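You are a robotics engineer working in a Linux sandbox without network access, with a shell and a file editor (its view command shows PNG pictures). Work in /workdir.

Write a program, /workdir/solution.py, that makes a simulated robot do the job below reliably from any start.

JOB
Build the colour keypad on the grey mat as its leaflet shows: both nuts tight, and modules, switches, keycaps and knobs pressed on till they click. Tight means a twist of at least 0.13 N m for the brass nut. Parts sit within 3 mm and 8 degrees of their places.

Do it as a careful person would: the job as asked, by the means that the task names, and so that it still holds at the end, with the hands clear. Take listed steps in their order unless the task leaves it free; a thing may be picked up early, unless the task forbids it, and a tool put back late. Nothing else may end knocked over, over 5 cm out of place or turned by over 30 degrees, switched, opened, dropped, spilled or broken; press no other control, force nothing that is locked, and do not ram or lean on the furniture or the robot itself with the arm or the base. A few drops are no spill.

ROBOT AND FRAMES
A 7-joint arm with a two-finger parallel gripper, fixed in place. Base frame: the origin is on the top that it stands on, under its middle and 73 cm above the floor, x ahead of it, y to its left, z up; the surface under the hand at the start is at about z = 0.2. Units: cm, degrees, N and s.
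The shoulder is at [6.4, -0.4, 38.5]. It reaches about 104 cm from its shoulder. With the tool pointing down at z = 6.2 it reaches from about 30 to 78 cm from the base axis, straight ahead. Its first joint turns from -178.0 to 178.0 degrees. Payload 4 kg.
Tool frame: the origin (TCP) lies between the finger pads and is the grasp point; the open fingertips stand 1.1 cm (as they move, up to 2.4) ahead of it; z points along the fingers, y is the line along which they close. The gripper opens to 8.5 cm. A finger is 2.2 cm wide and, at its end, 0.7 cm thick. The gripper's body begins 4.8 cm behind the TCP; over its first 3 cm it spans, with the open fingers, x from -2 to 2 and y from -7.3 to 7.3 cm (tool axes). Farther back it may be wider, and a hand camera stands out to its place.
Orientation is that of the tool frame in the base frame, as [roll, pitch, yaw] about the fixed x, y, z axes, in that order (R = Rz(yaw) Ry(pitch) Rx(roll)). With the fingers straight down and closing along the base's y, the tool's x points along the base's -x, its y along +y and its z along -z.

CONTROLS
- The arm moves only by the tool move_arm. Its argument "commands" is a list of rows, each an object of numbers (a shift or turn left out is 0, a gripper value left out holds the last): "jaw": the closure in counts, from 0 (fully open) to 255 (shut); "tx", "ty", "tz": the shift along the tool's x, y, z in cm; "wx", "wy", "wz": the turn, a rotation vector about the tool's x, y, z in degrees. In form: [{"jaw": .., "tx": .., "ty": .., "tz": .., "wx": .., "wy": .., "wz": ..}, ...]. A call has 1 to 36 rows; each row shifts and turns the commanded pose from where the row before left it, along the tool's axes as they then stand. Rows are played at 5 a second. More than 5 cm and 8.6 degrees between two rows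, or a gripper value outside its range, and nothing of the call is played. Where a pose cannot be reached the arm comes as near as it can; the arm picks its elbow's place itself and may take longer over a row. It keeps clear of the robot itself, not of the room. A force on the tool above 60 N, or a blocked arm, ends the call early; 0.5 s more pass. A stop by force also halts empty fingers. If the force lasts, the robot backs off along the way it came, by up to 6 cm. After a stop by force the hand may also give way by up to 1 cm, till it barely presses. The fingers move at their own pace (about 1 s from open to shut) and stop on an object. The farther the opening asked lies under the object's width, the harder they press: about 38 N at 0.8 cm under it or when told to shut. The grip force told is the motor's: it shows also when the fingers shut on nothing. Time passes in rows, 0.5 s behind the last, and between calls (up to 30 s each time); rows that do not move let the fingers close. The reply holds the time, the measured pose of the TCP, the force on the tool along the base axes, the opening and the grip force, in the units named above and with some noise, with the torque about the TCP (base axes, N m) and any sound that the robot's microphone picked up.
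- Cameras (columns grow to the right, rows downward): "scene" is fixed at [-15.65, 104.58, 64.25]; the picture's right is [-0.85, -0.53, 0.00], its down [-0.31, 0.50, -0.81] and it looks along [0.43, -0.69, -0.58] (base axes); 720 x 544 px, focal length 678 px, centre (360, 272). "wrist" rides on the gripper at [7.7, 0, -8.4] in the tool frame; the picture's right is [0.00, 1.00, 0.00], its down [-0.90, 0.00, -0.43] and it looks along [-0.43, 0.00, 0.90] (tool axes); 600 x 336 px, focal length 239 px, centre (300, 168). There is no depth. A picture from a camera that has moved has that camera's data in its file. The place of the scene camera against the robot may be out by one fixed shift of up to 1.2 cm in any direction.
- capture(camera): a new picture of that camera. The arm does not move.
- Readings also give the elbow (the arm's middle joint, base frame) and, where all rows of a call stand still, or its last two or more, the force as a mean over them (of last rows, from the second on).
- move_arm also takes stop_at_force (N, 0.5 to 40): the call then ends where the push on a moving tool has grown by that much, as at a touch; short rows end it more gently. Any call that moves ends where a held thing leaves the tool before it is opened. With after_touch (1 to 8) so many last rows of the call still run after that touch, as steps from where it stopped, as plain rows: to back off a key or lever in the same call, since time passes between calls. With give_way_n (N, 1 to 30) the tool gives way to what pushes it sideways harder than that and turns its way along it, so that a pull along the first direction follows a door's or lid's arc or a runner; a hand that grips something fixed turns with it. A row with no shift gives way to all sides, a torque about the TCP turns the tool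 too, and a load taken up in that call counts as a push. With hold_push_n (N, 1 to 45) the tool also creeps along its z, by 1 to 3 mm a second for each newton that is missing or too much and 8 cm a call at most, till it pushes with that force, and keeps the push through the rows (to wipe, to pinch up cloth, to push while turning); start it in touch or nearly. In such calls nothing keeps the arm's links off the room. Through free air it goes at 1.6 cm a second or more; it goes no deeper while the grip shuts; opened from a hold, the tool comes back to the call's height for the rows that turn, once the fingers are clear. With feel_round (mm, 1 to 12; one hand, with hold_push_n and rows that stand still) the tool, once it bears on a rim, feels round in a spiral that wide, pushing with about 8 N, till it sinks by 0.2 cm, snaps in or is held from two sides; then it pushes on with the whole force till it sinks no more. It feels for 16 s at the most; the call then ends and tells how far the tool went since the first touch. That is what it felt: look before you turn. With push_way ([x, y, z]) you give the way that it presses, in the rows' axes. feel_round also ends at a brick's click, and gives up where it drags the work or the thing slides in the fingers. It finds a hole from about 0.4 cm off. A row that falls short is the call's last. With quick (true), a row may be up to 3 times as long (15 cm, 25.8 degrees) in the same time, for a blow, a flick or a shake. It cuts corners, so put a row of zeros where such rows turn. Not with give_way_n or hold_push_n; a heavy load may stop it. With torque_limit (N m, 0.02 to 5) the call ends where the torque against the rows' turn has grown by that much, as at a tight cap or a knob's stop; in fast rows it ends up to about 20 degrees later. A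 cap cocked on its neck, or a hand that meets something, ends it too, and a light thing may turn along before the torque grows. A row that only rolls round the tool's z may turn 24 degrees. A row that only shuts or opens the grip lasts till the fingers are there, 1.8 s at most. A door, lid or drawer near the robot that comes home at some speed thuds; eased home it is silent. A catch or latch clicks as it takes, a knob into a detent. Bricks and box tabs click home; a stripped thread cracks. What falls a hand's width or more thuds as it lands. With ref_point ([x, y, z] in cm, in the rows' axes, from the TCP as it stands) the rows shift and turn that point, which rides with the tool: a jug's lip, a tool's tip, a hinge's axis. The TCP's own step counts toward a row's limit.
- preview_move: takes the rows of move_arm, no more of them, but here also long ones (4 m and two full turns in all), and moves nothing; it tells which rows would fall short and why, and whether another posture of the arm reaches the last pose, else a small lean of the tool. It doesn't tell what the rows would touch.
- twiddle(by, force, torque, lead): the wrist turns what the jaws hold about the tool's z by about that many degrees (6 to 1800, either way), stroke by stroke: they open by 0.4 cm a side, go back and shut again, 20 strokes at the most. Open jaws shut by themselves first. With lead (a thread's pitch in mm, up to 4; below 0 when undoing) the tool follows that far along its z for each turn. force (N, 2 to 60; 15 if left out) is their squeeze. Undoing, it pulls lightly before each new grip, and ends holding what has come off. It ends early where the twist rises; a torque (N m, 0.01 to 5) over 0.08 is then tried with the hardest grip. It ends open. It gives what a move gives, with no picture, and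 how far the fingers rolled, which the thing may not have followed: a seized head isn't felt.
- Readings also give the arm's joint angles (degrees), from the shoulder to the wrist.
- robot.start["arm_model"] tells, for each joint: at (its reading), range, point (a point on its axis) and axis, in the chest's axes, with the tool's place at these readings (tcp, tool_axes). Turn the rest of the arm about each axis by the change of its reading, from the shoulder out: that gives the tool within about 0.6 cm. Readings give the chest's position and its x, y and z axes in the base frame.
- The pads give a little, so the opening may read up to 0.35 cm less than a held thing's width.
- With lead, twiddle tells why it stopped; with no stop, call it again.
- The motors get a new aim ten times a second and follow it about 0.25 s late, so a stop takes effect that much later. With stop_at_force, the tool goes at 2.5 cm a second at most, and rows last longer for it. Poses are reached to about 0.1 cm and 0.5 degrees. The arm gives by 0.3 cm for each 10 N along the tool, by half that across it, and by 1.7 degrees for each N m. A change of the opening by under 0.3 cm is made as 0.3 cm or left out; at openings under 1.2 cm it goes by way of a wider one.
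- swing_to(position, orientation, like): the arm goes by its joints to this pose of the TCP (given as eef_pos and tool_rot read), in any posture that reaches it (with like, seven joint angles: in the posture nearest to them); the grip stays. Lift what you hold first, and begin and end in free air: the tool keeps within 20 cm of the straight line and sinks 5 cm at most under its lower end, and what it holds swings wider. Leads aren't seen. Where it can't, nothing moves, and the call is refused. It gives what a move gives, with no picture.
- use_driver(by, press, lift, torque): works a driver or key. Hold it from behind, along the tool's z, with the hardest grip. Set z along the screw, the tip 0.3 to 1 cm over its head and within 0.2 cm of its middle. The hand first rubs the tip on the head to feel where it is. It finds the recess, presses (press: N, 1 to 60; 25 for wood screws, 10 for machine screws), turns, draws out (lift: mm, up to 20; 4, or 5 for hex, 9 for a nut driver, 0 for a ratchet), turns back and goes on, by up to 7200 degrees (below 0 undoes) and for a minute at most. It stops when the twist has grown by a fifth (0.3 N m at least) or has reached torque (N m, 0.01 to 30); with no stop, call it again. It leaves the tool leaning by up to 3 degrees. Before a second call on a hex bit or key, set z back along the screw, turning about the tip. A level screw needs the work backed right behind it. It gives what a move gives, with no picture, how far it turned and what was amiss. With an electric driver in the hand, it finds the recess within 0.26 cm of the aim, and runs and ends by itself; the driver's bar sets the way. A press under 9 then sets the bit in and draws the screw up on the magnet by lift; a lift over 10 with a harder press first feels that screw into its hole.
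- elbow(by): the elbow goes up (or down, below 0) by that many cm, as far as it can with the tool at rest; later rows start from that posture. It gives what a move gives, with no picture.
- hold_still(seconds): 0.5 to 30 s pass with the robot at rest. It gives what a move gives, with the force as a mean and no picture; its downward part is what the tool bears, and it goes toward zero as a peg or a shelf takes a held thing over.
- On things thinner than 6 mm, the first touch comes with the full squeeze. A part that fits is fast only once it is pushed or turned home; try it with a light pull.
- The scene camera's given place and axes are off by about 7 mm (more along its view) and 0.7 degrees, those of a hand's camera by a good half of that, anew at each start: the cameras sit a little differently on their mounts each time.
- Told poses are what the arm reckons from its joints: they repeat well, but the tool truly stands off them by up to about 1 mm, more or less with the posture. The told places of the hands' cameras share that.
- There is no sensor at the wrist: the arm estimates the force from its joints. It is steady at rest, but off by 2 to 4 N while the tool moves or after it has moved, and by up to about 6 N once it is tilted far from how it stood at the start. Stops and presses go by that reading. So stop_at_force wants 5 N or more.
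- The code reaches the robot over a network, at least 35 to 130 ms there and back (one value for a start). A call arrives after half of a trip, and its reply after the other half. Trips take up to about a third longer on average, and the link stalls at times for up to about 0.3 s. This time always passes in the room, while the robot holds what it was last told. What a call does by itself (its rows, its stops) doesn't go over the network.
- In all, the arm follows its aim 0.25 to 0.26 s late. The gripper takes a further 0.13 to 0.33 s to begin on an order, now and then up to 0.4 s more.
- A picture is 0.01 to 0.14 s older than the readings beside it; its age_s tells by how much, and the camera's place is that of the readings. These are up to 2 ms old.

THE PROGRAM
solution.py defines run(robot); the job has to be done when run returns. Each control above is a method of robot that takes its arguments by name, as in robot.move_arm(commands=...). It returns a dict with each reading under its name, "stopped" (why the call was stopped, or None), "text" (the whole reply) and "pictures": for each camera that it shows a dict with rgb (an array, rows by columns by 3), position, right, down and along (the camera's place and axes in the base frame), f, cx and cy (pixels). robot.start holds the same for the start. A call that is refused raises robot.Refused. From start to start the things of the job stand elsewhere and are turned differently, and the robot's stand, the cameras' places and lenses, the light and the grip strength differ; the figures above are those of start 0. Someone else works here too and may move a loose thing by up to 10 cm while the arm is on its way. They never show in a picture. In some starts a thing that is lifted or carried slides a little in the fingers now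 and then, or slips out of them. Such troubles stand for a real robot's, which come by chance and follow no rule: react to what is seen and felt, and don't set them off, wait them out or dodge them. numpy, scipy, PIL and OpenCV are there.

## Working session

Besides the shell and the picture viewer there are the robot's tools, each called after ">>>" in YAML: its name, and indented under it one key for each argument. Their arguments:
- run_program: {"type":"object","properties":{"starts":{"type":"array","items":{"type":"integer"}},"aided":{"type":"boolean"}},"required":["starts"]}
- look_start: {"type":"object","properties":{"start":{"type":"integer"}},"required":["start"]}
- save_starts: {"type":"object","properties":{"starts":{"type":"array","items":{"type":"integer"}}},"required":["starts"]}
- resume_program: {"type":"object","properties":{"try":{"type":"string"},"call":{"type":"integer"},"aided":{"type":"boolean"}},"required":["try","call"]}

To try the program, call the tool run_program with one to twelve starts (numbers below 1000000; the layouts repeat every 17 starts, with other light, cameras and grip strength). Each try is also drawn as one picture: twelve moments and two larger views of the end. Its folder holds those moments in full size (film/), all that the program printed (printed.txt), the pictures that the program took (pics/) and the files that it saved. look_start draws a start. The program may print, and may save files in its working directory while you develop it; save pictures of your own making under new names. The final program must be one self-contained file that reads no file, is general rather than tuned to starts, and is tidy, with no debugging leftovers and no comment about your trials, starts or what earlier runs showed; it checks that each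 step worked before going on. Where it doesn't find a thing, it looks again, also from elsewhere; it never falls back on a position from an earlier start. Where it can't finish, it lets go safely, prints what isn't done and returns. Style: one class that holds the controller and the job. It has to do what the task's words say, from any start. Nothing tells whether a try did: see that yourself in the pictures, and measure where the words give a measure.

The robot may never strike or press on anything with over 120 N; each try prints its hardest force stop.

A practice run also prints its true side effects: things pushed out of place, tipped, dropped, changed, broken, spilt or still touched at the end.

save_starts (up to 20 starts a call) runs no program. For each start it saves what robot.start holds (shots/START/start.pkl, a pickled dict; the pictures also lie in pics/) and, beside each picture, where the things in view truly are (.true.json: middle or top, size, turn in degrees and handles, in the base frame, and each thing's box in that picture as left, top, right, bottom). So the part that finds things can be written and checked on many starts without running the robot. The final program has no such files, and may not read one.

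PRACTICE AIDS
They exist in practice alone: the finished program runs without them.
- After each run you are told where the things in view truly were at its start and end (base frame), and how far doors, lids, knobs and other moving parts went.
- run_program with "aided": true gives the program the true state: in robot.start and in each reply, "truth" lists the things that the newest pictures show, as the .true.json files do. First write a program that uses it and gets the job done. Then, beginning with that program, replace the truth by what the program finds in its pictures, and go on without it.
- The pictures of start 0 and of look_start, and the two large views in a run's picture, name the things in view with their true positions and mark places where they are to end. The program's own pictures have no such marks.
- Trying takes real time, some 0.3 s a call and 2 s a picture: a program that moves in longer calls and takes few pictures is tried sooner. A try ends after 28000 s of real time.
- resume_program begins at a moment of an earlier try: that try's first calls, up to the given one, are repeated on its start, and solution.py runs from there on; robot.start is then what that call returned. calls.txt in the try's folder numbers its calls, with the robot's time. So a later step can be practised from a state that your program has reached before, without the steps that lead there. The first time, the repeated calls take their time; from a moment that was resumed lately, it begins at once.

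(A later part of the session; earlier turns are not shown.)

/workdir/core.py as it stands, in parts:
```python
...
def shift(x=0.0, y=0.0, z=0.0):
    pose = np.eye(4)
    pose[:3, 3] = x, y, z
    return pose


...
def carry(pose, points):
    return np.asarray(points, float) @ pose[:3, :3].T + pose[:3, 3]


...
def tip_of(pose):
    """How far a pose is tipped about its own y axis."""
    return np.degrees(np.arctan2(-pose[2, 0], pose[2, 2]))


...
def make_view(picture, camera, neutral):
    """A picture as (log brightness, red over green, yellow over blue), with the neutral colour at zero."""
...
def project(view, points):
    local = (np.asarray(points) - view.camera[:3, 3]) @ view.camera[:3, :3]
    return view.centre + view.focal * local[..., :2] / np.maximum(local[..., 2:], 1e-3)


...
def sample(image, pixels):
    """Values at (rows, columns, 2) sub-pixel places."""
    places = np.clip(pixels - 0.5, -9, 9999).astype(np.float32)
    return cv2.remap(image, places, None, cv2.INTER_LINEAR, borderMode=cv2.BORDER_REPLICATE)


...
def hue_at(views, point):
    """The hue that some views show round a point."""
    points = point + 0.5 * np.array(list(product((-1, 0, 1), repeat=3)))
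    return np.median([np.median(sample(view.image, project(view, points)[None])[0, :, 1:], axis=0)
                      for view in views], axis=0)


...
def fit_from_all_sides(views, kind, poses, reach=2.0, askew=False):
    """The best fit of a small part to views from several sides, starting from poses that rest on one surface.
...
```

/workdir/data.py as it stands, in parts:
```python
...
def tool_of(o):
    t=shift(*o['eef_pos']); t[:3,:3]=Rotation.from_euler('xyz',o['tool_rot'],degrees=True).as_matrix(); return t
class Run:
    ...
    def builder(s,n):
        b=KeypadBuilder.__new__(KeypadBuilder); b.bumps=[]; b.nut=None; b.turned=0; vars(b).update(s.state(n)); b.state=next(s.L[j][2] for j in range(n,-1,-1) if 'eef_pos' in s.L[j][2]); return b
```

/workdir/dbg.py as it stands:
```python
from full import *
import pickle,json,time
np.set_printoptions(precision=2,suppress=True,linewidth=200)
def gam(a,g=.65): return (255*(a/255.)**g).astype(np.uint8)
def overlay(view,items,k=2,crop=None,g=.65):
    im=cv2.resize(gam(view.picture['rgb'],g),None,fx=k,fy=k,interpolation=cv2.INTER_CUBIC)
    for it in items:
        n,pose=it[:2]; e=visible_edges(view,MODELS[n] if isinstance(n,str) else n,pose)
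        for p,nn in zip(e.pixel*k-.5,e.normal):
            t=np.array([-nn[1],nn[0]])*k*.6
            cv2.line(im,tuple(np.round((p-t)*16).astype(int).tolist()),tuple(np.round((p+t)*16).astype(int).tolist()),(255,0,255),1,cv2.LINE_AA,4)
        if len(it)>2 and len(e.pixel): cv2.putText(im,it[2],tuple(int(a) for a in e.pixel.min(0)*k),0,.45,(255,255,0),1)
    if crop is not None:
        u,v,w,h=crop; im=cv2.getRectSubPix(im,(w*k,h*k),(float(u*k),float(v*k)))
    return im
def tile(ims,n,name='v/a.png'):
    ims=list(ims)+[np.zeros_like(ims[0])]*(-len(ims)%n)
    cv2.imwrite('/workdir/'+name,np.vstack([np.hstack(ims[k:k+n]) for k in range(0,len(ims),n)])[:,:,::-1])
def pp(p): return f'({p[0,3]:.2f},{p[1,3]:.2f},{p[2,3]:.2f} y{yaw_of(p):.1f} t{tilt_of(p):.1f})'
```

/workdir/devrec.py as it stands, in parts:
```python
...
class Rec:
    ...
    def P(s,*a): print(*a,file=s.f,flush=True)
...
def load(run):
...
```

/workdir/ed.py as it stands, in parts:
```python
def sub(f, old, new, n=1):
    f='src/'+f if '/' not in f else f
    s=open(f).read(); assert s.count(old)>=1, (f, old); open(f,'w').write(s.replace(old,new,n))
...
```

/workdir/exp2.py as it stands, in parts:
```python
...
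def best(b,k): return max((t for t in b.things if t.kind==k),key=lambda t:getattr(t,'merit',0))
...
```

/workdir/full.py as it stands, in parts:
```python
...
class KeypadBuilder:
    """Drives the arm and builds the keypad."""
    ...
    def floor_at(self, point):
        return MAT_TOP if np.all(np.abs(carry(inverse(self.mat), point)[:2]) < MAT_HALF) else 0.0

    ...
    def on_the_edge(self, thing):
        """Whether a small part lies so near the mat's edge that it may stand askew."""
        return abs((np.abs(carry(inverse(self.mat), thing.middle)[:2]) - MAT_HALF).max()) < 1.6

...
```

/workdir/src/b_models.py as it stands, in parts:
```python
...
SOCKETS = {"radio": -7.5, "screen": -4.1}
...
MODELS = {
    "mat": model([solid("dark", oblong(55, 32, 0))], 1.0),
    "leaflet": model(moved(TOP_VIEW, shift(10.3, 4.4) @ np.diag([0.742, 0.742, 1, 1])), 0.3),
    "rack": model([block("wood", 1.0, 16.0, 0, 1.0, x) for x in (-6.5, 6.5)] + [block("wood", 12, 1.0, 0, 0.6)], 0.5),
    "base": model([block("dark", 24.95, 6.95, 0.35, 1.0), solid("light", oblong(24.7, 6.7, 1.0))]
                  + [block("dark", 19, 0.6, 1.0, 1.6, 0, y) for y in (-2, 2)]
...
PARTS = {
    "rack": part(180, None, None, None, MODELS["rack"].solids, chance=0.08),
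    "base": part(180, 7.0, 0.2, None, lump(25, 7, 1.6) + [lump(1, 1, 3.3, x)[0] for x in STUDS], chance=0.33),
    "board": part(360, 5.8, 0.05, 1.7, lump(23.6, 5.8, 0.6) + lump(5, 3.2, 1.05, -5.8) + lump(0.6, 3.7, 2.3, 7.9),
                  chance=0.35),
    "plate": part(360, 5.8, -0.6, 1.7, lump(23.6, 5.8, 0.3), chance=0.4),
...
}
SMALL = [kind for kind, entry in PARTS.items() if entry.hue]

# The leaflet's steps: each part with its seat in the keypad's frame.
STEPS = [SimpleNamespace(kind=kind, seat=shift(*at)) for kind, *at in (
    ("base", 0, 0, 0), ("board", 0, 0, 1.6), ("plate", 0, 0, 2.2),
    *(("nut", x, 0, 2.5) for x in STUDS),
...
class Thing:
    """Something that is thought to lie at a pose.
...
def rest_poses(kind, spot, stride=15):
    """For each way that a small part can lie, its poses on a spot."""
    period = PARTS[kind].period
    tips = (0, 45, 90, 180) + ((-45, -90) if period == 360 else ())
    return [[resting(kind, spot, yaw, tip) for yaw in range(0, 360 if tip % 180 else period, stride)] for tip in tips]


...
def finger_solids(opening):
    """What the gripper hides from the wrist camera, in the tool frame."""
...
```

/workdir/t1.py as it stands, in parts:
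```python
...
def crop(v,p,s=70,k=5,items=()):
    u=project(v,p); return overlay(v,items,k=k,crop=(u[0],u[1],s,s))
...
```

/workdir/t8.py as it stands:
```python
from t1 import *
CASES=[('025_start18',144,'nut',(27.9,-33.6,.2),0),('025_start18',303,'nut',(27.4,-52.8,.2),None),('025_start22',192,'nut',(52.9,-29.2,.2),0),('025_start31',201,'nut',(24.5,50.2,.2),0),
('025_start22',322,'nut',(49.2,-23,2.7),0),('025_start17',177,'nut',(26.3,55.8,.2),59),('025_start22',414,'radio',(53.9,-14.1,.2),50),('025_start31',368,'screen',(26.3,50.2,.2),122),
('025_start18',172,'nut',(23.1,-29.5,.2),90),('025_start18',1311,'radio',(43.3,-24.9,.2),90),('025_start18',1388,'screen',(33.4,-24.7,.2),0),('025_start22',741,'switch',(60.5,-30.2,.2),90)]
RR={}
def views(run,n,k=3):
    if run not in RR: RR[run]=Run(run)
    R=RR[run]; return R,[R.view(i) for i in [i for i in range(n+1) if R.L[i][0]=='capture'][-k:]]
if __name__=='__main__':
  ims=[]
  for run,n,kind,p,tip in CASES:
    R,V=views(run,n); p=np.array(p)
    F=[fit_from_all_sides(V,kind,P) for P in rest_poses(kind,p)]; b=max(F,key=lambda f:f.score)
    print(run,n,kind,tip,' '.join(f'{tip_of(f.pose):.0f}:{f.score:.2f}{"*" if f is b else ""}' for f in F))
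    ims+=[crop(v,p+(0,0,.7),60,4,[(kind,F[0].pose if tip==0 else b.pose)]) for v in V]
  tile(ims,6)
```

```bash
cd /workdir && cat t1.py | head -30; cat data.py; grep -n '^>' runs/031_start79/log.txt | sed -n '/radio/p' | cut -c1-260 | head -40
```

```text
from data import *
import sys
def crop(v,p,s=70,k=5,items=()):
    u=project(v,p); return overlay(v,items,k=k,crop=(u[0],u[1],s,s))
if __name__=='__main__':
    R=Run('018_start3'); ims=[]
    for i,p in ((200,(17.8,61.3,1)),(222,(17.8,61.3,1)),(276,(17.8,61.3,1)),(282,None),(186+4,None),(313,(9.7,70.8,1))):
        v=R.view(i); ims.append(crop(v,carry(v.tool,(0,0,2.2)) if p is None else p))
    tile(ims,3)
from dbg import *
from devrec import load
def survey_data(run):
    L=load('runs/'+run); S=pickle.load(open(f'runs/{run}/state.pkl','rb')); st=L[0][2]
    tool=shift(*st['eef_pos']); tool[:3,:3]=Rotation.from_euler('xyz',st['tool_rot'],degrees=True).as_matrix()
    told=inverse(tool)@told_camera(st['pictures']['wrist']); V=[]
    for n,kw,o in L:
        if n=='capture' and 'wrist' in o['pictures']:
            p=o['pictures']['wrist']; t=told_camera(p)@inverse(told)
            v=make_view(p,t@S['mount'],S['neutral']); v.tool=t; v.blockers=[(t,finger_solids(8.5))]; V.append(v)
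    S['V']=V; S['start']=st
    return S
RUNS={0:'006_start0',2:'006_start2',4:'007_start4',6:'007_start6',7:'007_start7',8:'007_start8',9:'007_start9',**{k:f'008_start{k}' for k in (1,3,5,10,11,12,13,14,15,16)}}
def truth(k):
    return json.load(open(f'shots/{k}/pics/000_scene.true.json'))['things']
def ortho(V,mat,z,scale=14,u=(-38,42),v=(-32,19)):
    X,Y=np.meshgrid(np.arange(*u,1/scale),np.arange(v[1],v[0],-1/scale))
    G=carry(mat,np.dstack([X,Y,np.full_like(X,z-.2)])); acc=0;W=0
    for w in V:
        seen=in_sight(w,G.reshape(-1,3)).reshape(X.shape)
        ray=unit(G-w.camera[:3,3]); wt=seen*ray[...,2]**24/norm(G-w.camera[:3,3],axis=2)**2
        acc=acc+wt[...,None]*sample(w.picture['rgb'].astype(np.float32),project(w,G)); W=W+wt
    return (acc/np.maximum(W,1e-20)[...,None]).astype(np.uint8)
def tool_of(o):
    t=shift(*o['eef_pos']); t[:3,:3]=Rotation.from_euler('xyz',o['tool_rot'],degrees=True).as_matrix(); return t
class Run:
    def __init__(s,run):
        import glob
        s.L=load('runs/'+run); s.run=run
        s.ns=sorted(int(f.split('_')[-1][:-4]) for f in glob.glob(f'runs/{run}/st_*.pkl'))
        s.S=s.state(s.ns[-1])
    def state(s,n): return pickle.load(open(f'runs/{s.run}/st_{max(k for k in s.ns if k<=max(n,s.ns[0]))}.pkl','rb'))
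    def view(s,i):
        o=next(s.L[j][2] for j in range(i,-1,-1) if 'eef_pos' in s.L[j][2]); t=tool_of(o)
        v=make_view(s.L[i][2]['pictures']['wrist'],t@s.S['mount'],s.S['neutral']); v.tool=t; v.blockers=[(t,finger_solids(o['grip_width']))]; v.truth=s.L[i][2].get('truth'); v.width=o['grip_width']; return v
    def builder(s,n):
        b=KeypadBuilder.__new__(KeypadBuilder); b.bumps=[]; b.nut=None; b.turned=0; vars(b).update(s.state(n)); b.state=next(s.L[j][2] for j in range(n,-1,-1) if 'eef_pos' in s.L[j][2]); return b
214:> examined radio 3 ra-0:0.63 ra37:0.41 ra91:0.32 ra180:0.49 ra-33:0.62 ra-91:0.35 (57.73,-14.89,0.00 y-56.5 t0.0)
220:> grasp radio (57.77,-14.94,0.00 y-55.0 t0.0) 0.63 5.00 0 False 3.92
225:> set down radio (56.99,-18.09,0.20 y160.0 t0.0) 0.00
233:> grasp radio (56.85,-17.91,0.20 y159.3 t0.0) 0.78 1.44 0 False 2.75
240:> TROUBLE the radio slipped out of the fingers
250:> suspects radio 0.32@51,-18 0.27@45,-22 0.29@41,-21 0.27@44,-21 0.26@45,-22 0.26@64,-16 0.38@61,-37 0.32@60,-31
259:> examined radio 3 ra0:0.24 ra52:0.39 ra87:0.32 ra180:0.34 ra-41:0.29 ra-90:0.33 (52.01,-17.82,0.56 y163.0 t52.3)
270:> examined radio 3 ra-0:0.23 ra40:0.29 ra93:0.30 ra-180:0.37 ra-48:0.29 ra-101:0.36 (51.10,-17.60,1.44 y-17.9 t180.0)
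271:> missed radio (52.01,-17.82,0.56 y163.0 t52.3) 0.39
281:> suspects radio 0.41@43,-19 0.41@43,-19 0.32@49,-20 0.45@51,-18 0.34@61,-20 0.34@61,-24 0.28@46,-21 0.30@42,-22 0.26@45,-23
290:> examined radio 3 ra0:0.00 ra41:0.00 ra92:0.00 ra180:0.00 ra-41:0.00 ra-91:0.00 ra-0:-0.12 ra44:0.22 ra93:0.23 ra-180:-0.12 ra-42:0.24 ra-90:0.27 ra0:0.19 ra44:0.21 ra93:0.21 ra180:0.20 ra-49:0.24 ra-97:0.18 (43.70,-21.04,3.35 y-177.9 t90.1)
299:> examined radio 3 ra0:0.00 ra40:0.26 ra91:0.00 ra180:0.30 ra-40:0.23 ra-91:0.00 ra-0:0.09 ra47:0.05 ra102:0.14 ra180:0.13 ra-41:0.06 ra-96:0.16 ra0:0.07 ra43:0.05 ra99:0.13 ra180:0.13 ra-42:0.07 ra-90:0.10 (50.93,-18.20,1.44 y162.0 t180.0)
308:> examined radio 3 ra0:0.25 ra54:0.40 ra81:0.32 ra180:0.37 ra-52:0.40 ra-92:0.32 (52.03,-17.86,0.56 y163.3 t53.5)
318:> examined radio 3 ra-0:0.28 ra42:0.32 ra80:0.36 ra-180:0.37 ra-50:0.31 ra-93:0.34 (51.12,-17.55,1.44 y-17.6 t180.0)
319:> missed radio (52.03,-17.86,0.56 y163.3 t53.5) 0.40
329:> suspects radio 0.35@61,-17 0.35@61,-20 0.32@45,-20 0.34@61,-22 0.28@49,-23 0.26@51,-15 0.30@42,-22 0.29@42,-22 0.42@43,-19 0.35@61,-17 0.36@42,-19 0.32@49,-20 0.36@51,-18
338:> examined radio 3 ra0:0.17 ra49:0.27 ra91:0.15 ra180:0.31 ra-49:0.26 ra-89:0.17 (63.77,-16.14,1.24 y-89.8 t180.0)
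348:> examined radio 3 ra0:0.21 ra48:0.27 ra90:0.17 ra180:0.27 ra-49:0.27 ra-90:0.17 (61.00,-17.62,-0.00 y1.3 t0.0)
358:> examined radio 3 ra-0:0.00 ra45:0.00 ra85:0.00 ra180:0.00 ra-45:0.00 ra-87:0.00 ra0:-0.12 ra41:0.22 ra94:0.20 ra180:-0.12 ra-51:-0.12 ra-94:0.21 ra-0:0.14 ra46:0.19 ra86:0.16 ra-180:0.28 ra-44:0.22 ra-92:0.22 (44.59,-21.51,3.94 y-179.8 t180.0)
367:> examined radio 3 ra0:0.19 ra49:0.25 ra89:0.17 ra180:0.27 ra-48:0.25 ra-88:0.17 (61.16,-20.80,1.24 y-0.7 t180.0)
368:> search radio
397:> suspects radio 0.37@26,-31 0.42@59,-33 0.42@59,-33 0.33@22,-48 0.35@61,-40 0.32@8,-46 0.27@61,-31 0.27@61,-25 0.27@61,-38 0.27@61,-40 0.26@61,-27 0.26@54,-48 0.27@61,-45 0.26@-1,-12
407:> examined radio 3 ra0:0.00 ra40:0.00 ra99:0.00 ra-180:0.16 ra-40:0.00 ra-102:0.00 ra0:0.00 ra41:0.00 ra78:0.00 ra-180:0.17 ra-41:0.00 ra-94:0.17 (25.11,-32.09,2.44 y-0.3 t180.0)
416:> examined radio 3 ra-0:0.51 ra43:0.36 ra92:0.32 ra-180:0.53 ra-44:0.41 ra-93:0.31 (58.99,-32.97,0.20 y59.1 t0.0)
427:> examined radio 3 ra-0:0.54 ra41:0.36 ra93:0.33 ra180:0.48 ra-39:0.34 ra-93:0.31 (59.01,-32.97,0.20 y59.1 t0.0)
431:> grasp radio (59.03,-32.97,0.20 y58.7 t0.0) 0.54 5.00 0 False 0.52
436:> set down radio (56.99,-36.09,0.20 y140.0 t0.0) 0.10
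451:> examined radio 3 ra-0:0.32 ra50:0.21 ra91:0.24 ra180:0.30 ra-43:0.25 ra-87:0.22 (56.47,-36.95,0.20 y-39.5 t0.0)
452:> missed radio (56.99,-36.09,0.20 y140.0 t0.0) 0.00
457:> suspects radio 0.48@57,-37 0.34@61,-36 0.33@61,-37 0.34@61,-30 0.34@61,-30 0.34@61,-27 0.32@61,-41 0.33@61,-44 0.30@64,-46
464:> examined radio 3 ra0:0.40 ra42:0.30 ra88:0.22 ra-180:0.33 ra-42:0.29 ra-90:0.23 (56.91,-36.44,0.20 y139.9 t0.0)
475:> examined radio 3 ra0:0.42 ra38:0.35 ra88:0.26 ra-180:0.35 ra-43:0.31 ra-84:0.21 (57.10,-36.16,0.20 y139.2 t0.0)
479:> grasp radio (57.09,-36.17,0.20 y139.7 t0.0) 0.42 5.00 0 False 2.15
499:> TROUBLE the radio did not click home
502:> set down radio (44.99,-30.09,0.20 y140.0 t0.0) 0.00
519:> examined radio 3 ra0:0.32 ra54:0.21 ra86:0.23 ra180:0.30 ra-44:0.22 ra-95:0.28 (45.17,-30.22,0.20 y-40.9 t0.0)
520:> missed radio (44.99,-30.09,0.20 y140.0 t0.0) 0.00
530:> suspects radio 0.46@41,-22 0.37@44,-22 0.48@45,-30 0.37@44,-22 0.36@45,-22 0.33@41,-23 0.25@36,-25 0.36@45,-22 0.31@44,-21 0.25@42,-20
542:> examined radio 3 ra-0:0.00 ra45:0.00 ra90:0.00 ra180:0.00 ra-45:0.00 ra-90:0.00 ra0:-0.12 ra42:0.26 ra89:0.21 ra-180:-0.12 ra-43:0.25 ra-88:0.18 ra-0:0.22 ra43:0.25 ra91:0.19 ra-180:0.23 ra-44:0.22 ra-91:0.20 (41.34,-21.54,2.70 y179.6 t0.0)
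549:> examined radio 3 ra-0:0.00 ra46:0.00 ra88:0.00 ra-180:0.00 ra-48:0.00 ra-90:0.00 ra-0:-0.12 ra41:0.24 ra88:0.21 ra180:-0.12 ra-48:-0.12 ra-92:0.23 ra-0:0.22 ra43:0.23 ra88:0.19 ra-180:0.24 ra-40:0.22 ra-88:0.19 (42.86,-20.85,2.70 y-88.3 t0.0)
```

```bash
cd /workdir && cat lg.sh tr.sh; sed -n 1,12p runs/031_start82/log.txt | cut -c1-400
```

```text
#!/bin/bash
# lg.sh RUN from to : compact log between call numbers
awk -v a="#$2" -v b="#$3" '$1==a{p=1} p{print} $1==b{exit}' /workdir/runs/$1/log.txt | sed -e 's/; the commanded pose is now the measured one//g' -e "s/{'stopped in[^}]*}//" -e 's/ r[0-9]*$//' -e 's/ Tz [-0-9.]*//' -e "s/stop_at_force/s/; s/hold_push_n/h/" | cut -c1-${4:-210}
#!/bin/bash
# tr.sh RUN step_from step_to [width]: trace lines of some steps, with call numbers; examined lines are cut to their result
awk -v a=$2 -v b=$3 '/^#/{n=$1} /^=====/{s=$2} s!=""&&s>=a&&s<=b&&/^(>|=====)/{print n,$0}' /workdir/runs/$1/log.txt | grep -v "> keypad\|> check\|> in hand\|> pressed\|> touch\|on purpose" | python3 -c "
import sys,re
for l in sys.stdin:
    m=re.match(r'(#\d+ > examined \w+ \d) (.*) (\(.*\))',l)
    if m: l=m[1]+' '+' '.join(sorted(m[2].split(),key=lambda s:-float(s.split(':')[1]))[:2])+' '+m[3]
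    print(l.rstrip().replace('np.float64','')[:${4:-150}])"
#1 move26  [1.56, 41.84, 27.32] [-180.0, -1.8, 155.8] F [0.2, 0.7, 1.3] Tz 0.06 w 8.52 0.1 stopped in row 5: the arm was blocked (arm near the robot's body); the commanded pose is now the measured one  j [88, 24, -9, 104, 2, 52, 58] t2.4 r2
> STUCK
#2 swin0  [28.66, 37.93, 24.16] [-179.9, 0.1, 59.4] F [-0.4, 0.1, 0.7] Tz 0.07 w 8.52 0.0   j [59, 29, 0, 102, 0, 50, 0] t6.1 r4
#3 move11  [31.99, 38.04, 36.39] [180.0, -12.1, 1.2] F [0.4, -1.5, -1.0] Tz 0.09 w 8.52 0.0   j [75, 19, 17, 94, 6, 62, -60] t8.9 r6
#4 capture
#5 capture
#6 move13  [6.66, 60.05, 13.37] [-180.0, -12.0, 0.0] F [0.8, 0.6, 1.3] Tz 0.03 w 8.52 0.1   j [102, 56, 12, 70, 2, 55, -96] t14.8 r13
#7 capture
#8 move8  [6.64, 38.05, 13.39] [-180.0, -12.0, 0.0] F [1.4, 1.9, 1.0] Tz 0.01 w 8.52 0.0   j [103, 37, 6, 118, 18, 28, -114] t17.8 r17
#9 capture
#10 move7  [9.25, 22.8, 12.53] [150.4, 0.5, 3.2] F [0.8, 1.5, 2.7] Tz 0.13 w 8.52 0.1   j [81, 43, -7, 119, 10, 48, -93] t19.9 r18
#11 capture
```

```bash
cd /workdir && cat > t12.py <<'E'
from t8 import *
R,V=views('031_start79',213)
p=np.array([51.4,-17.6,0.9])
tr=[t for t in V[0].truth if 'radio' in t['name']]
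print(tr)
R,V2=views('031_start79',352)
ims=[crop(v,p,70,5) for v in V]+[crop(v,np.array([59,-33,.9]),70,5) for v in V2]
tile(ims,3)
E
OMP_NUM_THREADS=1 python3 t12.py; cat dbg.py
```

```text
[{'name': 'radio module', 'centre': [51.4, -17.6, 1.2], 'size': [1.9, 3.6, 1.3], 'yaw': -17.0, 'tilt': 122, 'foot_top_z': [0.0, 2.3]}]
from full import *
import pickle,json,time
np.set_printoptions(precision=2,suppress=True,linewidth=200)
def gam(a,g=.65): return (255*(a/255.)**g).astype(np.uint8)
def overlay(view,items,k=2,crop=None,g=.65):
    im=cv2.resize(gam(view.picture['rgb'],g),None,fx=k,fy=k,interpolation=cv2.INTER_CUBIC)
    for it in items:
        n,pose=it[:2]; e=visible_edges(view,MODELS[n] if isinstance(n,str) else n,pose)
        for p,nn in zip(e.pixel*k-.5,e.normal):
            t=np.array([-nn[1],nn[0]])*k*.6
            cv2.line(im,tuple(np.round((p-t)*16).astype(int).tolist()),tuple(np.round((p+t)*16).astype(int).tolist()),(255,0,255),1,cv2.LINE_AA,4)
        if len(it)>2 and len(e.pixel): cv2.putText(im,it[2],tuple(int(a) for a in e.pixel.min(0)*k),0,.45,(255,255,0),1)
    if crop is not None:
        u,v,w,h=crop; im=cv2.getRectSubPix(im,(w*k,h*k),(float(u*k),float(v*k)))
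    return im
def tile(ims,n,name='v/a.png'):
    ims=list(ims)+[np.zeros_like(ims[0])]*(-len(ims)%n)
    cv2.imwrite('/workdir/'+name,np.vstack([np.hstack(ims[k:k+n]) for k in range(0,len(ims),n)])[:,:,::-1])
def pp(p): return f'({p[0,3]:.2f},{p[1,3]:.2f},{p[2,3]:.2f} y{yaw_of(p):.1f} t{tilt_of(p):.1f})'
```

View /workdir/v/a.png

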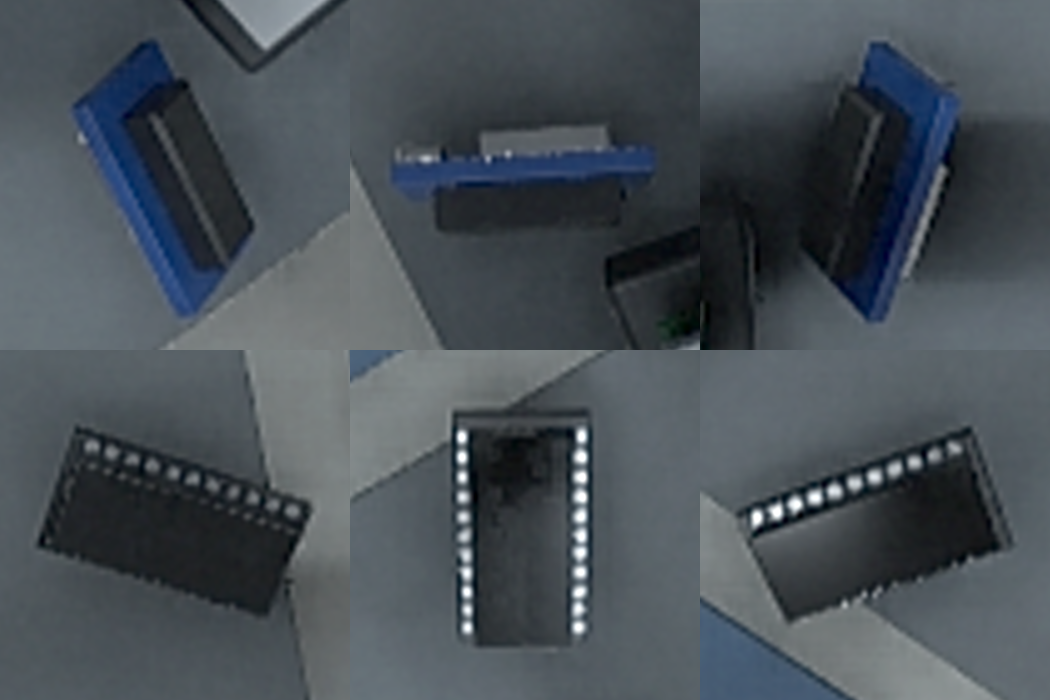

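```bash
cd /workdir && cat > t13.py <<'E'
from t8 import *
import glob,re
C=[]
for f in sorted(glob.glob('runs/0[23]*/log.txt')):
    run=f.split('/')[1]
    if int(run[:3])<25: continue
    n=0
    for l in open(f):
        if l[0]=='#': n=int(l[1:].split()[0])
        m=re.match(r'> examined (radio|screen) (\d) (.*) \(([-\d.]+),([-\d.]+),([-\d.]+)',l)
        if m: C.append((run,n,m[1],int(m[2]),np.array([float(m[k]) for k in (4,5,6)])))
out=[]
for run,n,kind,k,p in C:
    for r in list(RR):
        if r!=run: del RR[r]
    try: R,V=views(run,n,k)
    except Exception as e: print(run,n,e); continue
    if k<2 or not V[0].truth: continue
    T={}
    for v in V:
        for t in v.truth or []: T[t['name']]=t
    near=[t for t in T.values() if max(t['size'])<5 and norm(np.array(t['centre'][:2])-p[:2])<2.2]
    if not near: continue
    t=min(near,key=lambda t:norm(np.array(t['centre'][:2])-p[:2]))
    b=R.builder(n)
    for v in V: v.picture={'rgb':v.picture['rgb']}; del v.image, v.slope
    out.append(dict(run=run,n=n,kind=kind,p=p,t=t,V=V,neutral=R.S['neutral'],mat=b.mat))
    print(run,n,kind,t['name'],t['tilt'])
pickle.dump(out,open('modcases.pkl','wb'))
E
OMP_NUM_THREADS=1 python3 t13.py | awk '{k=$3" "$4" "$NF; c[k]++} END{for(k in c) print k,c[k]}' | sort
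```

```text
(no output)
```

```bash
cd /workdir && OMP_NUM_THREADS=1 python3 t13.py 2>&1 | tail -20; echo rc $?; ls -la modcases.pkl; grep -c "examined \(radio\|screen\)" runs/0[23]*/log.txt | grep -v ':0'
```

```text
Still running in the background as job /tmp/bash_jobs.1000/39dbd4616967 (pid 9839).
```

```bash
cd /workdir && free -m; ps aux --sort=-rss | head -4 | cut -c1-160; cat devrec.py; du -sh runs/031_start79 runs/025_*
```

```text
               total        used        free      shared  buff/cache   available
Mem:            3984        3900          84          13          43          84
Swap:              0           0           0
USER       PID %CPU %MEM    VSZ   RSS TTY      STAT START   TIME COMMAND
root         1  0.3  0.3  66660 14424 ?        S<Ll Dec23   2:28 /process_api --firecracker-init --addr 0.0.0.0:2024 --max-ws-buffer-size 32768 --block-local-co
import pickle,time,numpy as np,sys,cv2
SKIP=('stopped','text','time','eef_pos','tool_rot','contact_force','wrist_torque','grip_width','gripper_force','joint angles','elbow',"joints allow a turn about the tool's z of",'chest position','chest axes','truth','pictures','arm_model','stops so far')
class Rec:
    def __init__(s,r):
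        s.r=r; s.start=r.start; s.Refused=r.Refused; s.f=open('log.txt','w'); s.pk=open('rec.pkl','wb'); s.n=0; s.t0=time.time(); s.truth=r.start.get('truth')
        pickle.dump(('start',{},r.start),s.pk)
    def P(s,*a): print(*a,file=s.f,flush=True)
    def __getattr__(s,name):
        fn=getattr(s.r,name)
        def call(**kw):
            o=fn(**kw); s.n+=1
            if o.get('truth'): s.truth=o['truth']
            q=dict(o); q['pictures']={c:{**{k:v for k,v in p.items() if k!='rgb'},'png':cv2.imencode('.png',p['rgb'])[1]} for c,p in o.get('pictures',{}).items()}
            pickle.dump((name,kw,q),s.pk); s.pk.flush()
            a={k:(round(v,2) if isinstance(v,float) else v) for k,v in kw.items() if k not in('commands','position','like','orientation')}
            if 'eef_pos' in o:
                s.P(f"#{s.n} {name[:4]}{len(kw.get('commands',''))}",a or '',o['eef_pos'],o['tool_rot'],'F',o['contact_force'],'Tz',o['wrist_torque'][2],'w',o['grip_width'],o['gripper_force'],(o['stopped'] or '')[:150].replace('the force on the tool changed by as much as was asked; the commanded pose now lies on the row','TOUCH').replace("'s line, as far along as the tool got",''),{k:v for k,v in o.items() if k not in SKIP and k!='mean force' and not k.startswith('stopped')} or '','j',[round(j) for j in o['joint angles']],f"t{o['time']} r{time.time()-s.t0:.0f}")
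            else: s.P(f'#{s.n} {name}')
            return o
        return call
def load(run):
    import cv2,glob
    f=open(run+'/rec.pkl','rb'); out=[]
    while True:
        try: out.append(pickle.load(f))
        except EOFError: break
    files={c:sorted(glob.glob(f'{run}/pics/*_{c}.png'),key=lambda s:int(s.split('/')[-1].split('_')[0]))[1:] for c in ('wrist','scene')}
    for i,(n,kw,o) in enumerate(out):
        if n=='capture':
            for c,p in o['pictures'].items():
                if 'png' in p: p['rgb']=cv2.imdecode(p['png'],1)
                else: p['rgb']=cv2.imread(files[c].pop(0))[:,:,::-1].copy()
    return out
157M	runs/031_start79
183M	runs/025_start17
292M	runs/025_start18
123M	runs/025_start22
251M	runs/025_start31
```

```bash
cd /workdir && kill -- -$(cat /tmp/bash_jobs.1000/39dbd4616967/pid); sleep 2; cat > t13.py <<'E'
from data import *
import glob,re
out=[]
for f in sorted(glob.glob('runs/0[23]*/log.txt')):
    run=f.split('/')[1]
    if int(run[:3])<25: continue
    n=0; C=[]
    for l in open(f):
        if l[0]=='#': n=int(l[1:].split()[0])
        m=re.match(r'> examined (\w+) (\d) (.*) \(([-\d.]+),([-\d.]+),([-\d.]+)',l)
        if m and int(m[2])>1: C.append((n,m[1],int(m[2]),np.array([float(m[k]) for k in (4,5,6)])))
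    if not C: continue
    L=[]; fh=open(f'runs/{run}/rec.pkl','rb')
    while True:
        try: L.append(pickle.load(fh))
        except Exception: break
    sts=sorted(glob.glob(f'runs/{run}/st_*.pkl'),key=lambda s:int(s.split('_')[-1][:-4]))
    S=pickle.load(open(sts[-1],'rb'))
    for n,kind,k,p in C:
        idx=[i for i in range(n+1) if L[i][0]=='capture'][-k:]; T={}; P=[]
        for i in idx:
            for t in L[i][2].get('truth') or []: T[t['name']]=t
            o=next(L[j][2] for j in range(i,-1,-1) if 'eef_pos' in L[j][2])
            P.append((L[i][2]['pictures']['wrist'],tool_of(o),o['grip_width']))
        near=[t for t in T.values() if max(t['size'])<5 and norm(np.array(t['centre'][:2])-p[:2])<2.0]
        if not near or 'png' not in P[0][0]: continue
        t=min(near,key=lambda t:norm(np.array(t['centre'][:2])-p[:2]))
        out.append(dict(run=run,n=n,kind=kind,p=p,t=t,P=P,neutral=S['neutral'],mat=S['mat'],mount=S['mount']))
        print(run,n,kind,t['name'].replace(' ','_'),t['tilt'],flush=True)
    del L
pickle.dump(out,open('cases.pkl','wb'))
E
(ulimit -v 3000000; OMP_NUM_THREADS=1 timeout 400 python3 t13.py > t13.out 2>&1); awk '{k=$3" "$4" "$NF; c[k]++} END{for(k in c) print k,c[k]}' t13.out | sort | column -c 200; ls -la cases.pkl
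```

```text
-rw-r--r-- 1 agent agent 98244266 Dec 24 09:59 cases.pklbash: column: command not found
```

```bash
cd /workdir && awk '{k=$3" "$4" "$NF; c[k]++} END{for(k in c) printf "%s x%d\n", k,c[k]}' t13.out | sort | tr '\n' ';'
```

```text
blue blue_keycap 0 x4;blue blue_keycap 7 x2;green green_keycap 0 x3;nut brass_nut 0 x17;nut brass_nut 12 x2;nut brass_nut 15 x2;nut brass_nut 63 x1;nut key_switch 0 x1;radio blue_keycap 0 x1;radio brass_nut 0 x1;radio radio_module 0 x9;radio radio_module 11 x2;radio radio_module 122 x5;radio radio_module 180 x6;radio radio_module 35 x2;radio radio_module 50 x5;radio radio_module 90 x2;radio screen_module 0 x12;red red_keycap 0 x7;red red_keycap 9 x5;screen key_switch 0 x1;screen screen_module 0 x21;switch key_switch 0 x9;switch key_switch 12 x3;switch screen_module 1 x1;white screen_module 2 x1;
```

```bash
cd /workdir && cp -r src src_v6 && cat > e1.py <<'E'
from ed import *
sub('src/b_models.py','''    period = PARTS[kind].period
    tips = (0, 45, 90, 180) + ((-45, -90) if period == 360 else ())
''','''    period, tips = PARTS[kind].period, TIPS.get(kind, (0, 45, 90, 180))
''')
sub('src/b_models.py','''SMALL = [kind for kind, entry in PARTS.items() if entry.hue]
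''','''SMALL = [kind for kind, entry in PARTS.items() if entry.hue]

# How far a part is tipped when it rests on each of its faces, where these are not those of a box.
TIPS = {"radio": (0, 50, -50, 90, -90, 122, -122, 180), "screen": (0, 50, 90, 122, 180), "switch": (0, 45, 90, 145, 180)}
''')
E
cat ed.py; python3 e1.py; ./build.sh; cat > t14.py <<'E'
from data import *
import sys
def case_views(c):
    V=[]
    for p,t,w in c['P']:
        p=dict(p); p['rgb']=cv2.imdecode(p['png'],1)
        v=make_view(p,t@c['mount'],c['neutral']); v.tool=t; v.blockers=[(t,finger_solids(w))]; V.append(v)
    return V
def cases(): return pickle.load(open('cases.pkl','rb'))
if __name__=='__main__':
  part=int(sys.argv[1])
  for i,c in enumerate([c for c in cases() if c['kind'] in SOCKETS and 'module' in c['t']['name']]):
    if i%2!=part: continue
    V=case_views(c); b=KeypadBuilder.__new__(KeypadBuilder); b.mat=c['mat']
    t=c['t']; mid=np.array(t['centre'])+[0,0,0]; z=b.floor_at(mid); spot=np.append(mid[:2],z)
    askew=b.on_the_edge(Thing('radio',shift(*spot)))
    s=''
    for kind in SOCKETS:
        F=[fit_from_all_sides(V,kind,P,askew=askew) for P in rest_poses(kind,spot)]
        F=[F[0]]+sorted(F[1:],key=lambda f:-f.score)[:2]
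        s+=' | '+' '.join(f'{kind[:2]}{tip_of(f.pose):.0f}:{f.score:.2f}' for f in F)
        if kind==t['name'].split()[0]: best=max(F,key=lambda f:f.score)
    pts=carry(best.pose,MODELS['radio'].point*[.85,.92,1])
    blue=[np.percentile(sample(v.image,project(v,pts)[None])[0,:,2],15) for v in V]
    print(c['run'][:3],c['run'][9:],c['n'],t['name'][:6],t['tilt'],s,np.round(blue,1),hue_at(V,best.middle).round(1),flush=True)
E
export OMP_NUM_THREADS=1; (python3 t14.py 0 > o0 2>&1 & python3 t14.py 1 > o1 2>&1; wait); cat o0 o1 | sort -k4,4 -k5,5n
```

```text
def sub(f, old, new, n=1):
    f='src/'+f if '/' not in f else f
    s=open(f).read(); assert s.count(old)>=1, (f, old); open(f,'w').write(s.replace(old,new,n))
def between(f, a, b, new):
    f='src/'+f if '/' not in f else f
    s=open(f).read(); i=s.index(a); j=s.index(b,i) if b else len(s); open(f,'w').write(s[:i]+new+s[j:])
025 18 1330 radio  0  | ra0:0.57 ra44:0.34 ra-46:0.32 | sc0:0.44 sc-180:0.30 sc52:0.29 [-0.3 -0.  -0.1] [0. 0.]
025 31 252 radio  0  | ra-0:0.59 ra38:0.42 ra-40:0.39 | sc0:0.54 sc43:0.40 sc-180:0.40 [-0.4 -0.3 -0.2] [0. 0.]
025 31 274 radio  0  | ra-0:0.61 ra-42:0.42 ra39:0.41 | sc-0:0.50 sc53:0.30 sc180:0.30 [-0.3 -0.3 -0.2] [0. 0.]
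026 36 161 radio  0  | ra-0:0.59 ra44:0.43 ra-47:0.36 | sc0:0.52 sc50:0.45 sc85:0.36 [-0.4 -0.3 -0.2] [ 0. -0.]
026 48 194 radio  0  | ra-0:0.64 ra38:0.43 ra-40:0.40 | sc0:0.51 sc40:0.44 sc180:0.41 [-0.4 -0.2 -0.1] [0. 0.]
031 78 215 radio  0  | ra0:0.60 ra-180:0.36 ra45:0.34 | sc0:0.27 sc52:0.42 sc-180:0.35 [-0.3 -0.2 -0.4] [0. 0.]
031 80 180 radio  0  | ra0:0.68 ra41:0.49 ra-39:0.41 | sc-0:0.59 sc-180:0.42 sc47:0.41 [-0.4 -0.2 -0.3] [0. 0.]
031 82 248 radio  0  | ra-0:0.63 ra40:0.40 ra-42:0.38 | sc0:0.53 sc180:0.41 sc48:0.38 [-0.4 -0.2 -0.1] [0. 0.]
031 82 56 radio  0  | ra-0:0.60 ra-39:0.43 ra36:0.38 | sc0:0.54 sc47:0.44 sc-180:0.41 [-0.3 -0.2 -0.3] [0. 0.]
027 45 169 radio  11  | ra-0:0.49 ra-180:0.35 ra-38:0.33 | sc0:0.39 sc180:0.34 sc87:0.31 [-0.5 -0.3 -0.2] [0. 0.]
031 79 174 radio  11  | ra-0:0.63 ra-39:0.55 ra180:0.49 | sc0:0.51 sc47:0.45 sc127:0.39 [-0.6 -0.4 -0.4] [ 0. -0.]
026 34 134 radio  35  | ra-0:0.44 ra-42:0.52 ra134:0.45 | sc0:0.30 sc92:0.45 sc-180:0.41 [-0.6 -0.5 -0.6] [-0.  -0.1]
031 68 166 radio  35  | ra-0:0.47 ra-45:0.50 ra133:0.42 | sc0:0.28 sc-180:0.42 sc90:0.40 [-0.6 -0.5 -0.6] [-0.  -0.2]
025 22 414 radio  50  | ra-0:0.30 ra-46:0.40 ra48:0.33 | sc0:0.27 sc93:0.32 sc129:0.26 [-0.5 -0.4 -0.3] [0. 0.]
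025 22 420 radio  50  | ra-0:0.30 ra-46:0.40 ra-93:0.34 | sc0:0.30 sc123:0.36 sc92:0.34 [-0.3 -0.4 -0.5] [0. 0.]
026 39 114 radio  50  | ra-0:0.33 ra-47:0.50 ra-126:0.42 | sc0:0.39 sc93:0.43 sc118:0.43 [-0.5 -0.5 -0.4] [ 0. -0.]
031 68 187 radio  50  | ra-0:0.28 ra-47:0.47 ra131:0.39 | sc-0:0.32 sc54:0.45 sc-180:0.38 [-0.5 -0.4 -0.7] [-0. -0.]
031 73 166 radio  50  | ra-0:0.34 ra-47:0.46 ra129:0.39 | sc0:0.36 sc56:0.39 sc89:0.38 [-0.5 -0.4 -0.3] [ 0. -0.]
025 18 1311 radio  90  | ra0:0.18 ra-85:0.45 ra85:0.38 | sc-0:0.29 sc134:0.37 sc95:0.35 [-0.3 -0.3 -0.6] [ 0. -0.]
027 43 881 radio  90  | ra0:0.21 ra-88:0.56 ra87:0.50 | sc0:0.31 sc60:0.43 sc-180:0.38 [-0.7 -0.6 -0.3] [-0. -0.]
031 79 213 radio  122  | ra-0:0.23 ra-121:0.68 ra121:0.66 | sc0:0.30 sc122:0.57 sc44:0.45 [-0.8 -0.6 -0.7] [-0.  -0.1]
031 79 222 radio  122  | ra-0:0.23 ra-122:0.70 ra122:0.67 | sc0:0.32 sc122:0.59 sc45:0.49 [-0.7 -0.7 -0.8] [-0.  -0.1]
031 79 247 radio  122  | ra-0:0.25 ra-123:0.75 ra123:0.74 | sc0:0.35 sc123:0.63 sc48:0.56 [-0.7 -0.7 -0.8] [-0.  -0.1]
031 79 255 radio  122  | ra-0:0.24 ra-122:0.76 ra122:0.74 | sc-0:0.33 sc122:0.65 sc47:0.46 [-0.6 -0.6 -0.8] [-0.  -0.1]
031 79 264 radio  122  | ra-0:0.23 ra-121:0.69 ra121:0.68 | sc-0:0.27 sc122:0.59 sc44:0.45 [-0.8 -0.6 -0.7] [-0.  -0.1]
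025 18 1282 radio  180  | ra-0:0.37 ra-180:0.54 ra115:0.42 | sc-0:0.32 sc180:0.41 sc124:0.39 [-0.6 -0.4 -0.6] [ 0. -0.]
025 18 1292 radio  180  | ra0:0.38 ra-180:0.54 ra132:0.42 | sc-0:0.30 sc180:0.41 sc123:0.37 [-0.6 -0.4 -0.5] [ 0. -0.]
027 43 809 radio  180  | ra-0:0.39 ra180:0.57 ra127:0.46 | sc0:0.37 sc-180:0.50 sc123:0.42 [-0.7 -0.5 -0.6] [-0. -0.]
027 43 816 radio  180  | ra-0:0.36 ra180:0.65 ra123:0.39 | sc0:0.37 sc-180:0.52 sc123:0.41 [-0.6 -0.5 -0.7] [-0. -0.]
027 43 846 radio  180  | ra0:0.34 ra180:0.66 ra129:0.41 | sc0:0.26 sc180:0.44 sc121:0.35 [-0.6 -0.4 -0.6] [-0. -0.]
027 43 856 radio  180  | ra0:0.36 ra180:0.60 ra125:0.36 | sc0:0.38 sc-180:0.52 sc42:0.41 [-0.6 -0.5 -0.7] [-0. -0.]
025 17 735 screen 0  | ra0:0.44 ra180:0.44 ra-125:0.33 | sc0:0.67 sc-180:0.58 sc46:0.46 [-0. -0. -0.] [-0. -0.]
025 17 755 screen 0  | ra0:0.40 ra121:0.38 ra48:0.31 | sc-0:0.65 sc180:0.45 sc44:0.42 [-0. -0. -0.] [-0.  0.]
025 17 774 screen 0  | ra-0:0.29 ra121:0.37 ra-121:0.36 | sc0:0.62 sc39:0.45 sc180:0.41 [-0. -0. -0.] [-0. -0.]
025 18 1388 screen 0  | ra-0:0.26 ra125:0.30 ra-126:0.29 | sc0:0.56 sc43:0.43 sc-180:0.35 [-0.  0. -0.] [0. 0.]
025 22 655 screen 0  | ra0:0.38 ra123:0.31 ra94:0.29 | sc-0:0.61 sc32:0.53 sc180:0.44 [-0. -0.  0.] [0. 0.]
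025 22 663 screen 0  | ra-0:0.30 ra126:0.26 ra92:0.26 | sc0:0.59 sc-180:0.43 sc46:0.38 [-0. -0.  0.] [0. 0.]
026 34 170 screen 0  | ra-0:0.49 ra-180:0.41 ra-97:0.33 | sc0:0.76 sc44:0.54 sc-180:0.47 [-0. -0. -0.] [ 0. -0.]
026 36 232 screen 0  | ra-0:0.39 ra53:0.35 ra-53:0.34 | sc-0:0.73 sc35:0.59 sc-180:0.43 [-0. -0.  0.] [ 0. -0.]
026 36 265 screen 0  | ra-0:0.32 ra180:0.27 ra98:0.25 | sc-0:0.64 sc41:0.51 sc133:0.39 [-0.  -0.1  0. ] [0. 0.]
026 39 159 screen 0  | ra-0:0.43 ra123:0.42 ra-123:0.40 | sc0:0.80 sc38:0.55 sc129:0.50 [-0. -0.  0.] [0. 0.]
027 42 148 screen 0  | ra0:0.18 ra125:0.31 ra-125:0.30 | sc-0:0.74 sc35:0.53 sc130:0.47 [0. 0. 0.] [0. 0.]
027 44 170 screen 0  | ra0:0.26 ra126:0.34 ra180:0.34 | sc0:0.78 sc48:0.49 sc129:0.49 [ 0. -0.  0.] [0. 0.]
027 45 204 screen 0  | ra-0:0.31 ra88:0.37 ra-117:0.34 | sc0:0.64 sc180:0.55 sc44:0.54 [ 0. -0. -0.] [0. 0.]
027 45 225 screen 0  | ra-0:0.17 ra-95:0.30 ra180:0.29 | sc-0:0.50 sc45:0.50 sc-180:0.43 [-0. -0.  0.] [0. 0.]
027 46 170 screen 0  | ra-0:0.39 ra-180:0.30 ra-85:0.27 | sc-0:0.71 sc40:0.41 sc85:0.38 [-0.  -0.1  0. ] [0. 0.]
031 68 226 screen 0  | ra-0:0.43 ra-180:0.43 ra-123:0.34 | sc0:0.69 sc-180:0.49 sc126:0.40 [-0. -0. -0.] [0. 0.]
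031 68 247 screen 0  | ra0:0.26 ra-180:0.34 ra84:0.28 | sc-0:0.61 sc180:0.45 sc46:0.43 [-0. -0.  0.] [0. 0.]
031 69 188 screen 0  | ra-0:0.26 ra-180:0.34 ra127:0.32 | sc0:0.73 sc49:0.50 sc126:0.46 [-0.  0. -0.] [0. 0.]
031 70 180 screen 0  | ra-0:0.35 ra180:0.37 ra-122:0.36 | sc-0:0.59 sc41:0.51 sc180:0.43 [-0. -0. -0.] [ 0. -0.]
031 79 352 screen 0  | ra-0:0.52 ra-180:0.53 ra-45:0.41 | sc0:0.83 sc180:0.63 sc35:0.58 [-0. -0. -0.] [-0. -0.]
031 79 362 screen 0  | ra-0:0.54 ra180:0.48 ra129:0.41 | sc0:0.84 sc180:0.59 sc39:0.58 [-0. -0. -0.] [-0. -0.]
031 79 383 screen 0  | ra-0:0.30 ra-180:0.30 ra-116:0.29 | sc0:0.70 sc50:0.40 sc88:0.38 [-0. -0. -0.] [-0. -0.]
031 79 393 screen 0  | ra-0:0.30 ra-122:0.39 ra122:0.38 | sc0:0.75 sc48:0.47 sc-180:0.45 [-0. -0. -0.] [-0. -0.]
031 79 403 screen 0  | ra0:0.43 ra-122:0.39 ra-180:0.33 | sc0:0.72 sc42:0.49 sc-180:0.43 [-0. -0. -0.] [-0. -0.]
031 79 438 screen 0  | ra-0:0.34 ra-127:0.34 ra180:0.31 | sc0:0.78 sc36:0.57 sc128:0.44 [-0. -0. -0.] [-0. -0.]
031 79 472 screen 0  | ra0:0.42 ra-180:0.33 ra-115:0.28 | sc0:0.76 sc40:0.53 sc128:0.45 [-0. -0. -0.] [-0. -0.]
031 79 484 screen 0  | ra-0:0.34 ra-125:0.34 ra180:0.32 | sc0:0.79 sc38:0.51 sc-180:0.44 [-0. -0. -0.] [-0. -0.]
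031 79 521 screen 0  | ra0:0.47 ra180:0.35 ra-123:0.35 | sc0:0.80 sc36:0.51 sc-180:0.43 [-0. -0. -0.] [-0. -0.]
031 79 558 screen 0  | ra0:0.47 ra-130:0.34 ra125:0.32 | sc0:0.80 sc45:0.48 sc127:0.43 [-0. -0. -0.] [-0. -0.]
031 79 601 screen 0  | ra0:0.38 ra-123:0.40 ra-180:0.39 | sc0:0.79 sc35:0.54 sc-180:0.46 [-0. -0. -0.] [-0. -0.]
031 79 615 screen 0  | ra0:0.46 ra94:0.32 ra126:0.31 | sc0:0.75 sc36:0.53 sc128:0.43 [-0. -0. -0.] [-0. -0.]
031 79 875 screen 0  | ra0:0.29 ra-180:0.35 ra-117:0.26 | sc0:0.79 sc38:0.54 sc127:0.43 [-0. -0. -0.] [-0. -0.]
031 80 210 screen 0  | ra-0:0.38 ra-180:0.30 ra-93:0.28 | sc-0:0.71 sc37:0.54 sc180:0.38 [-0. -0.  0.] [0. 0.]
```

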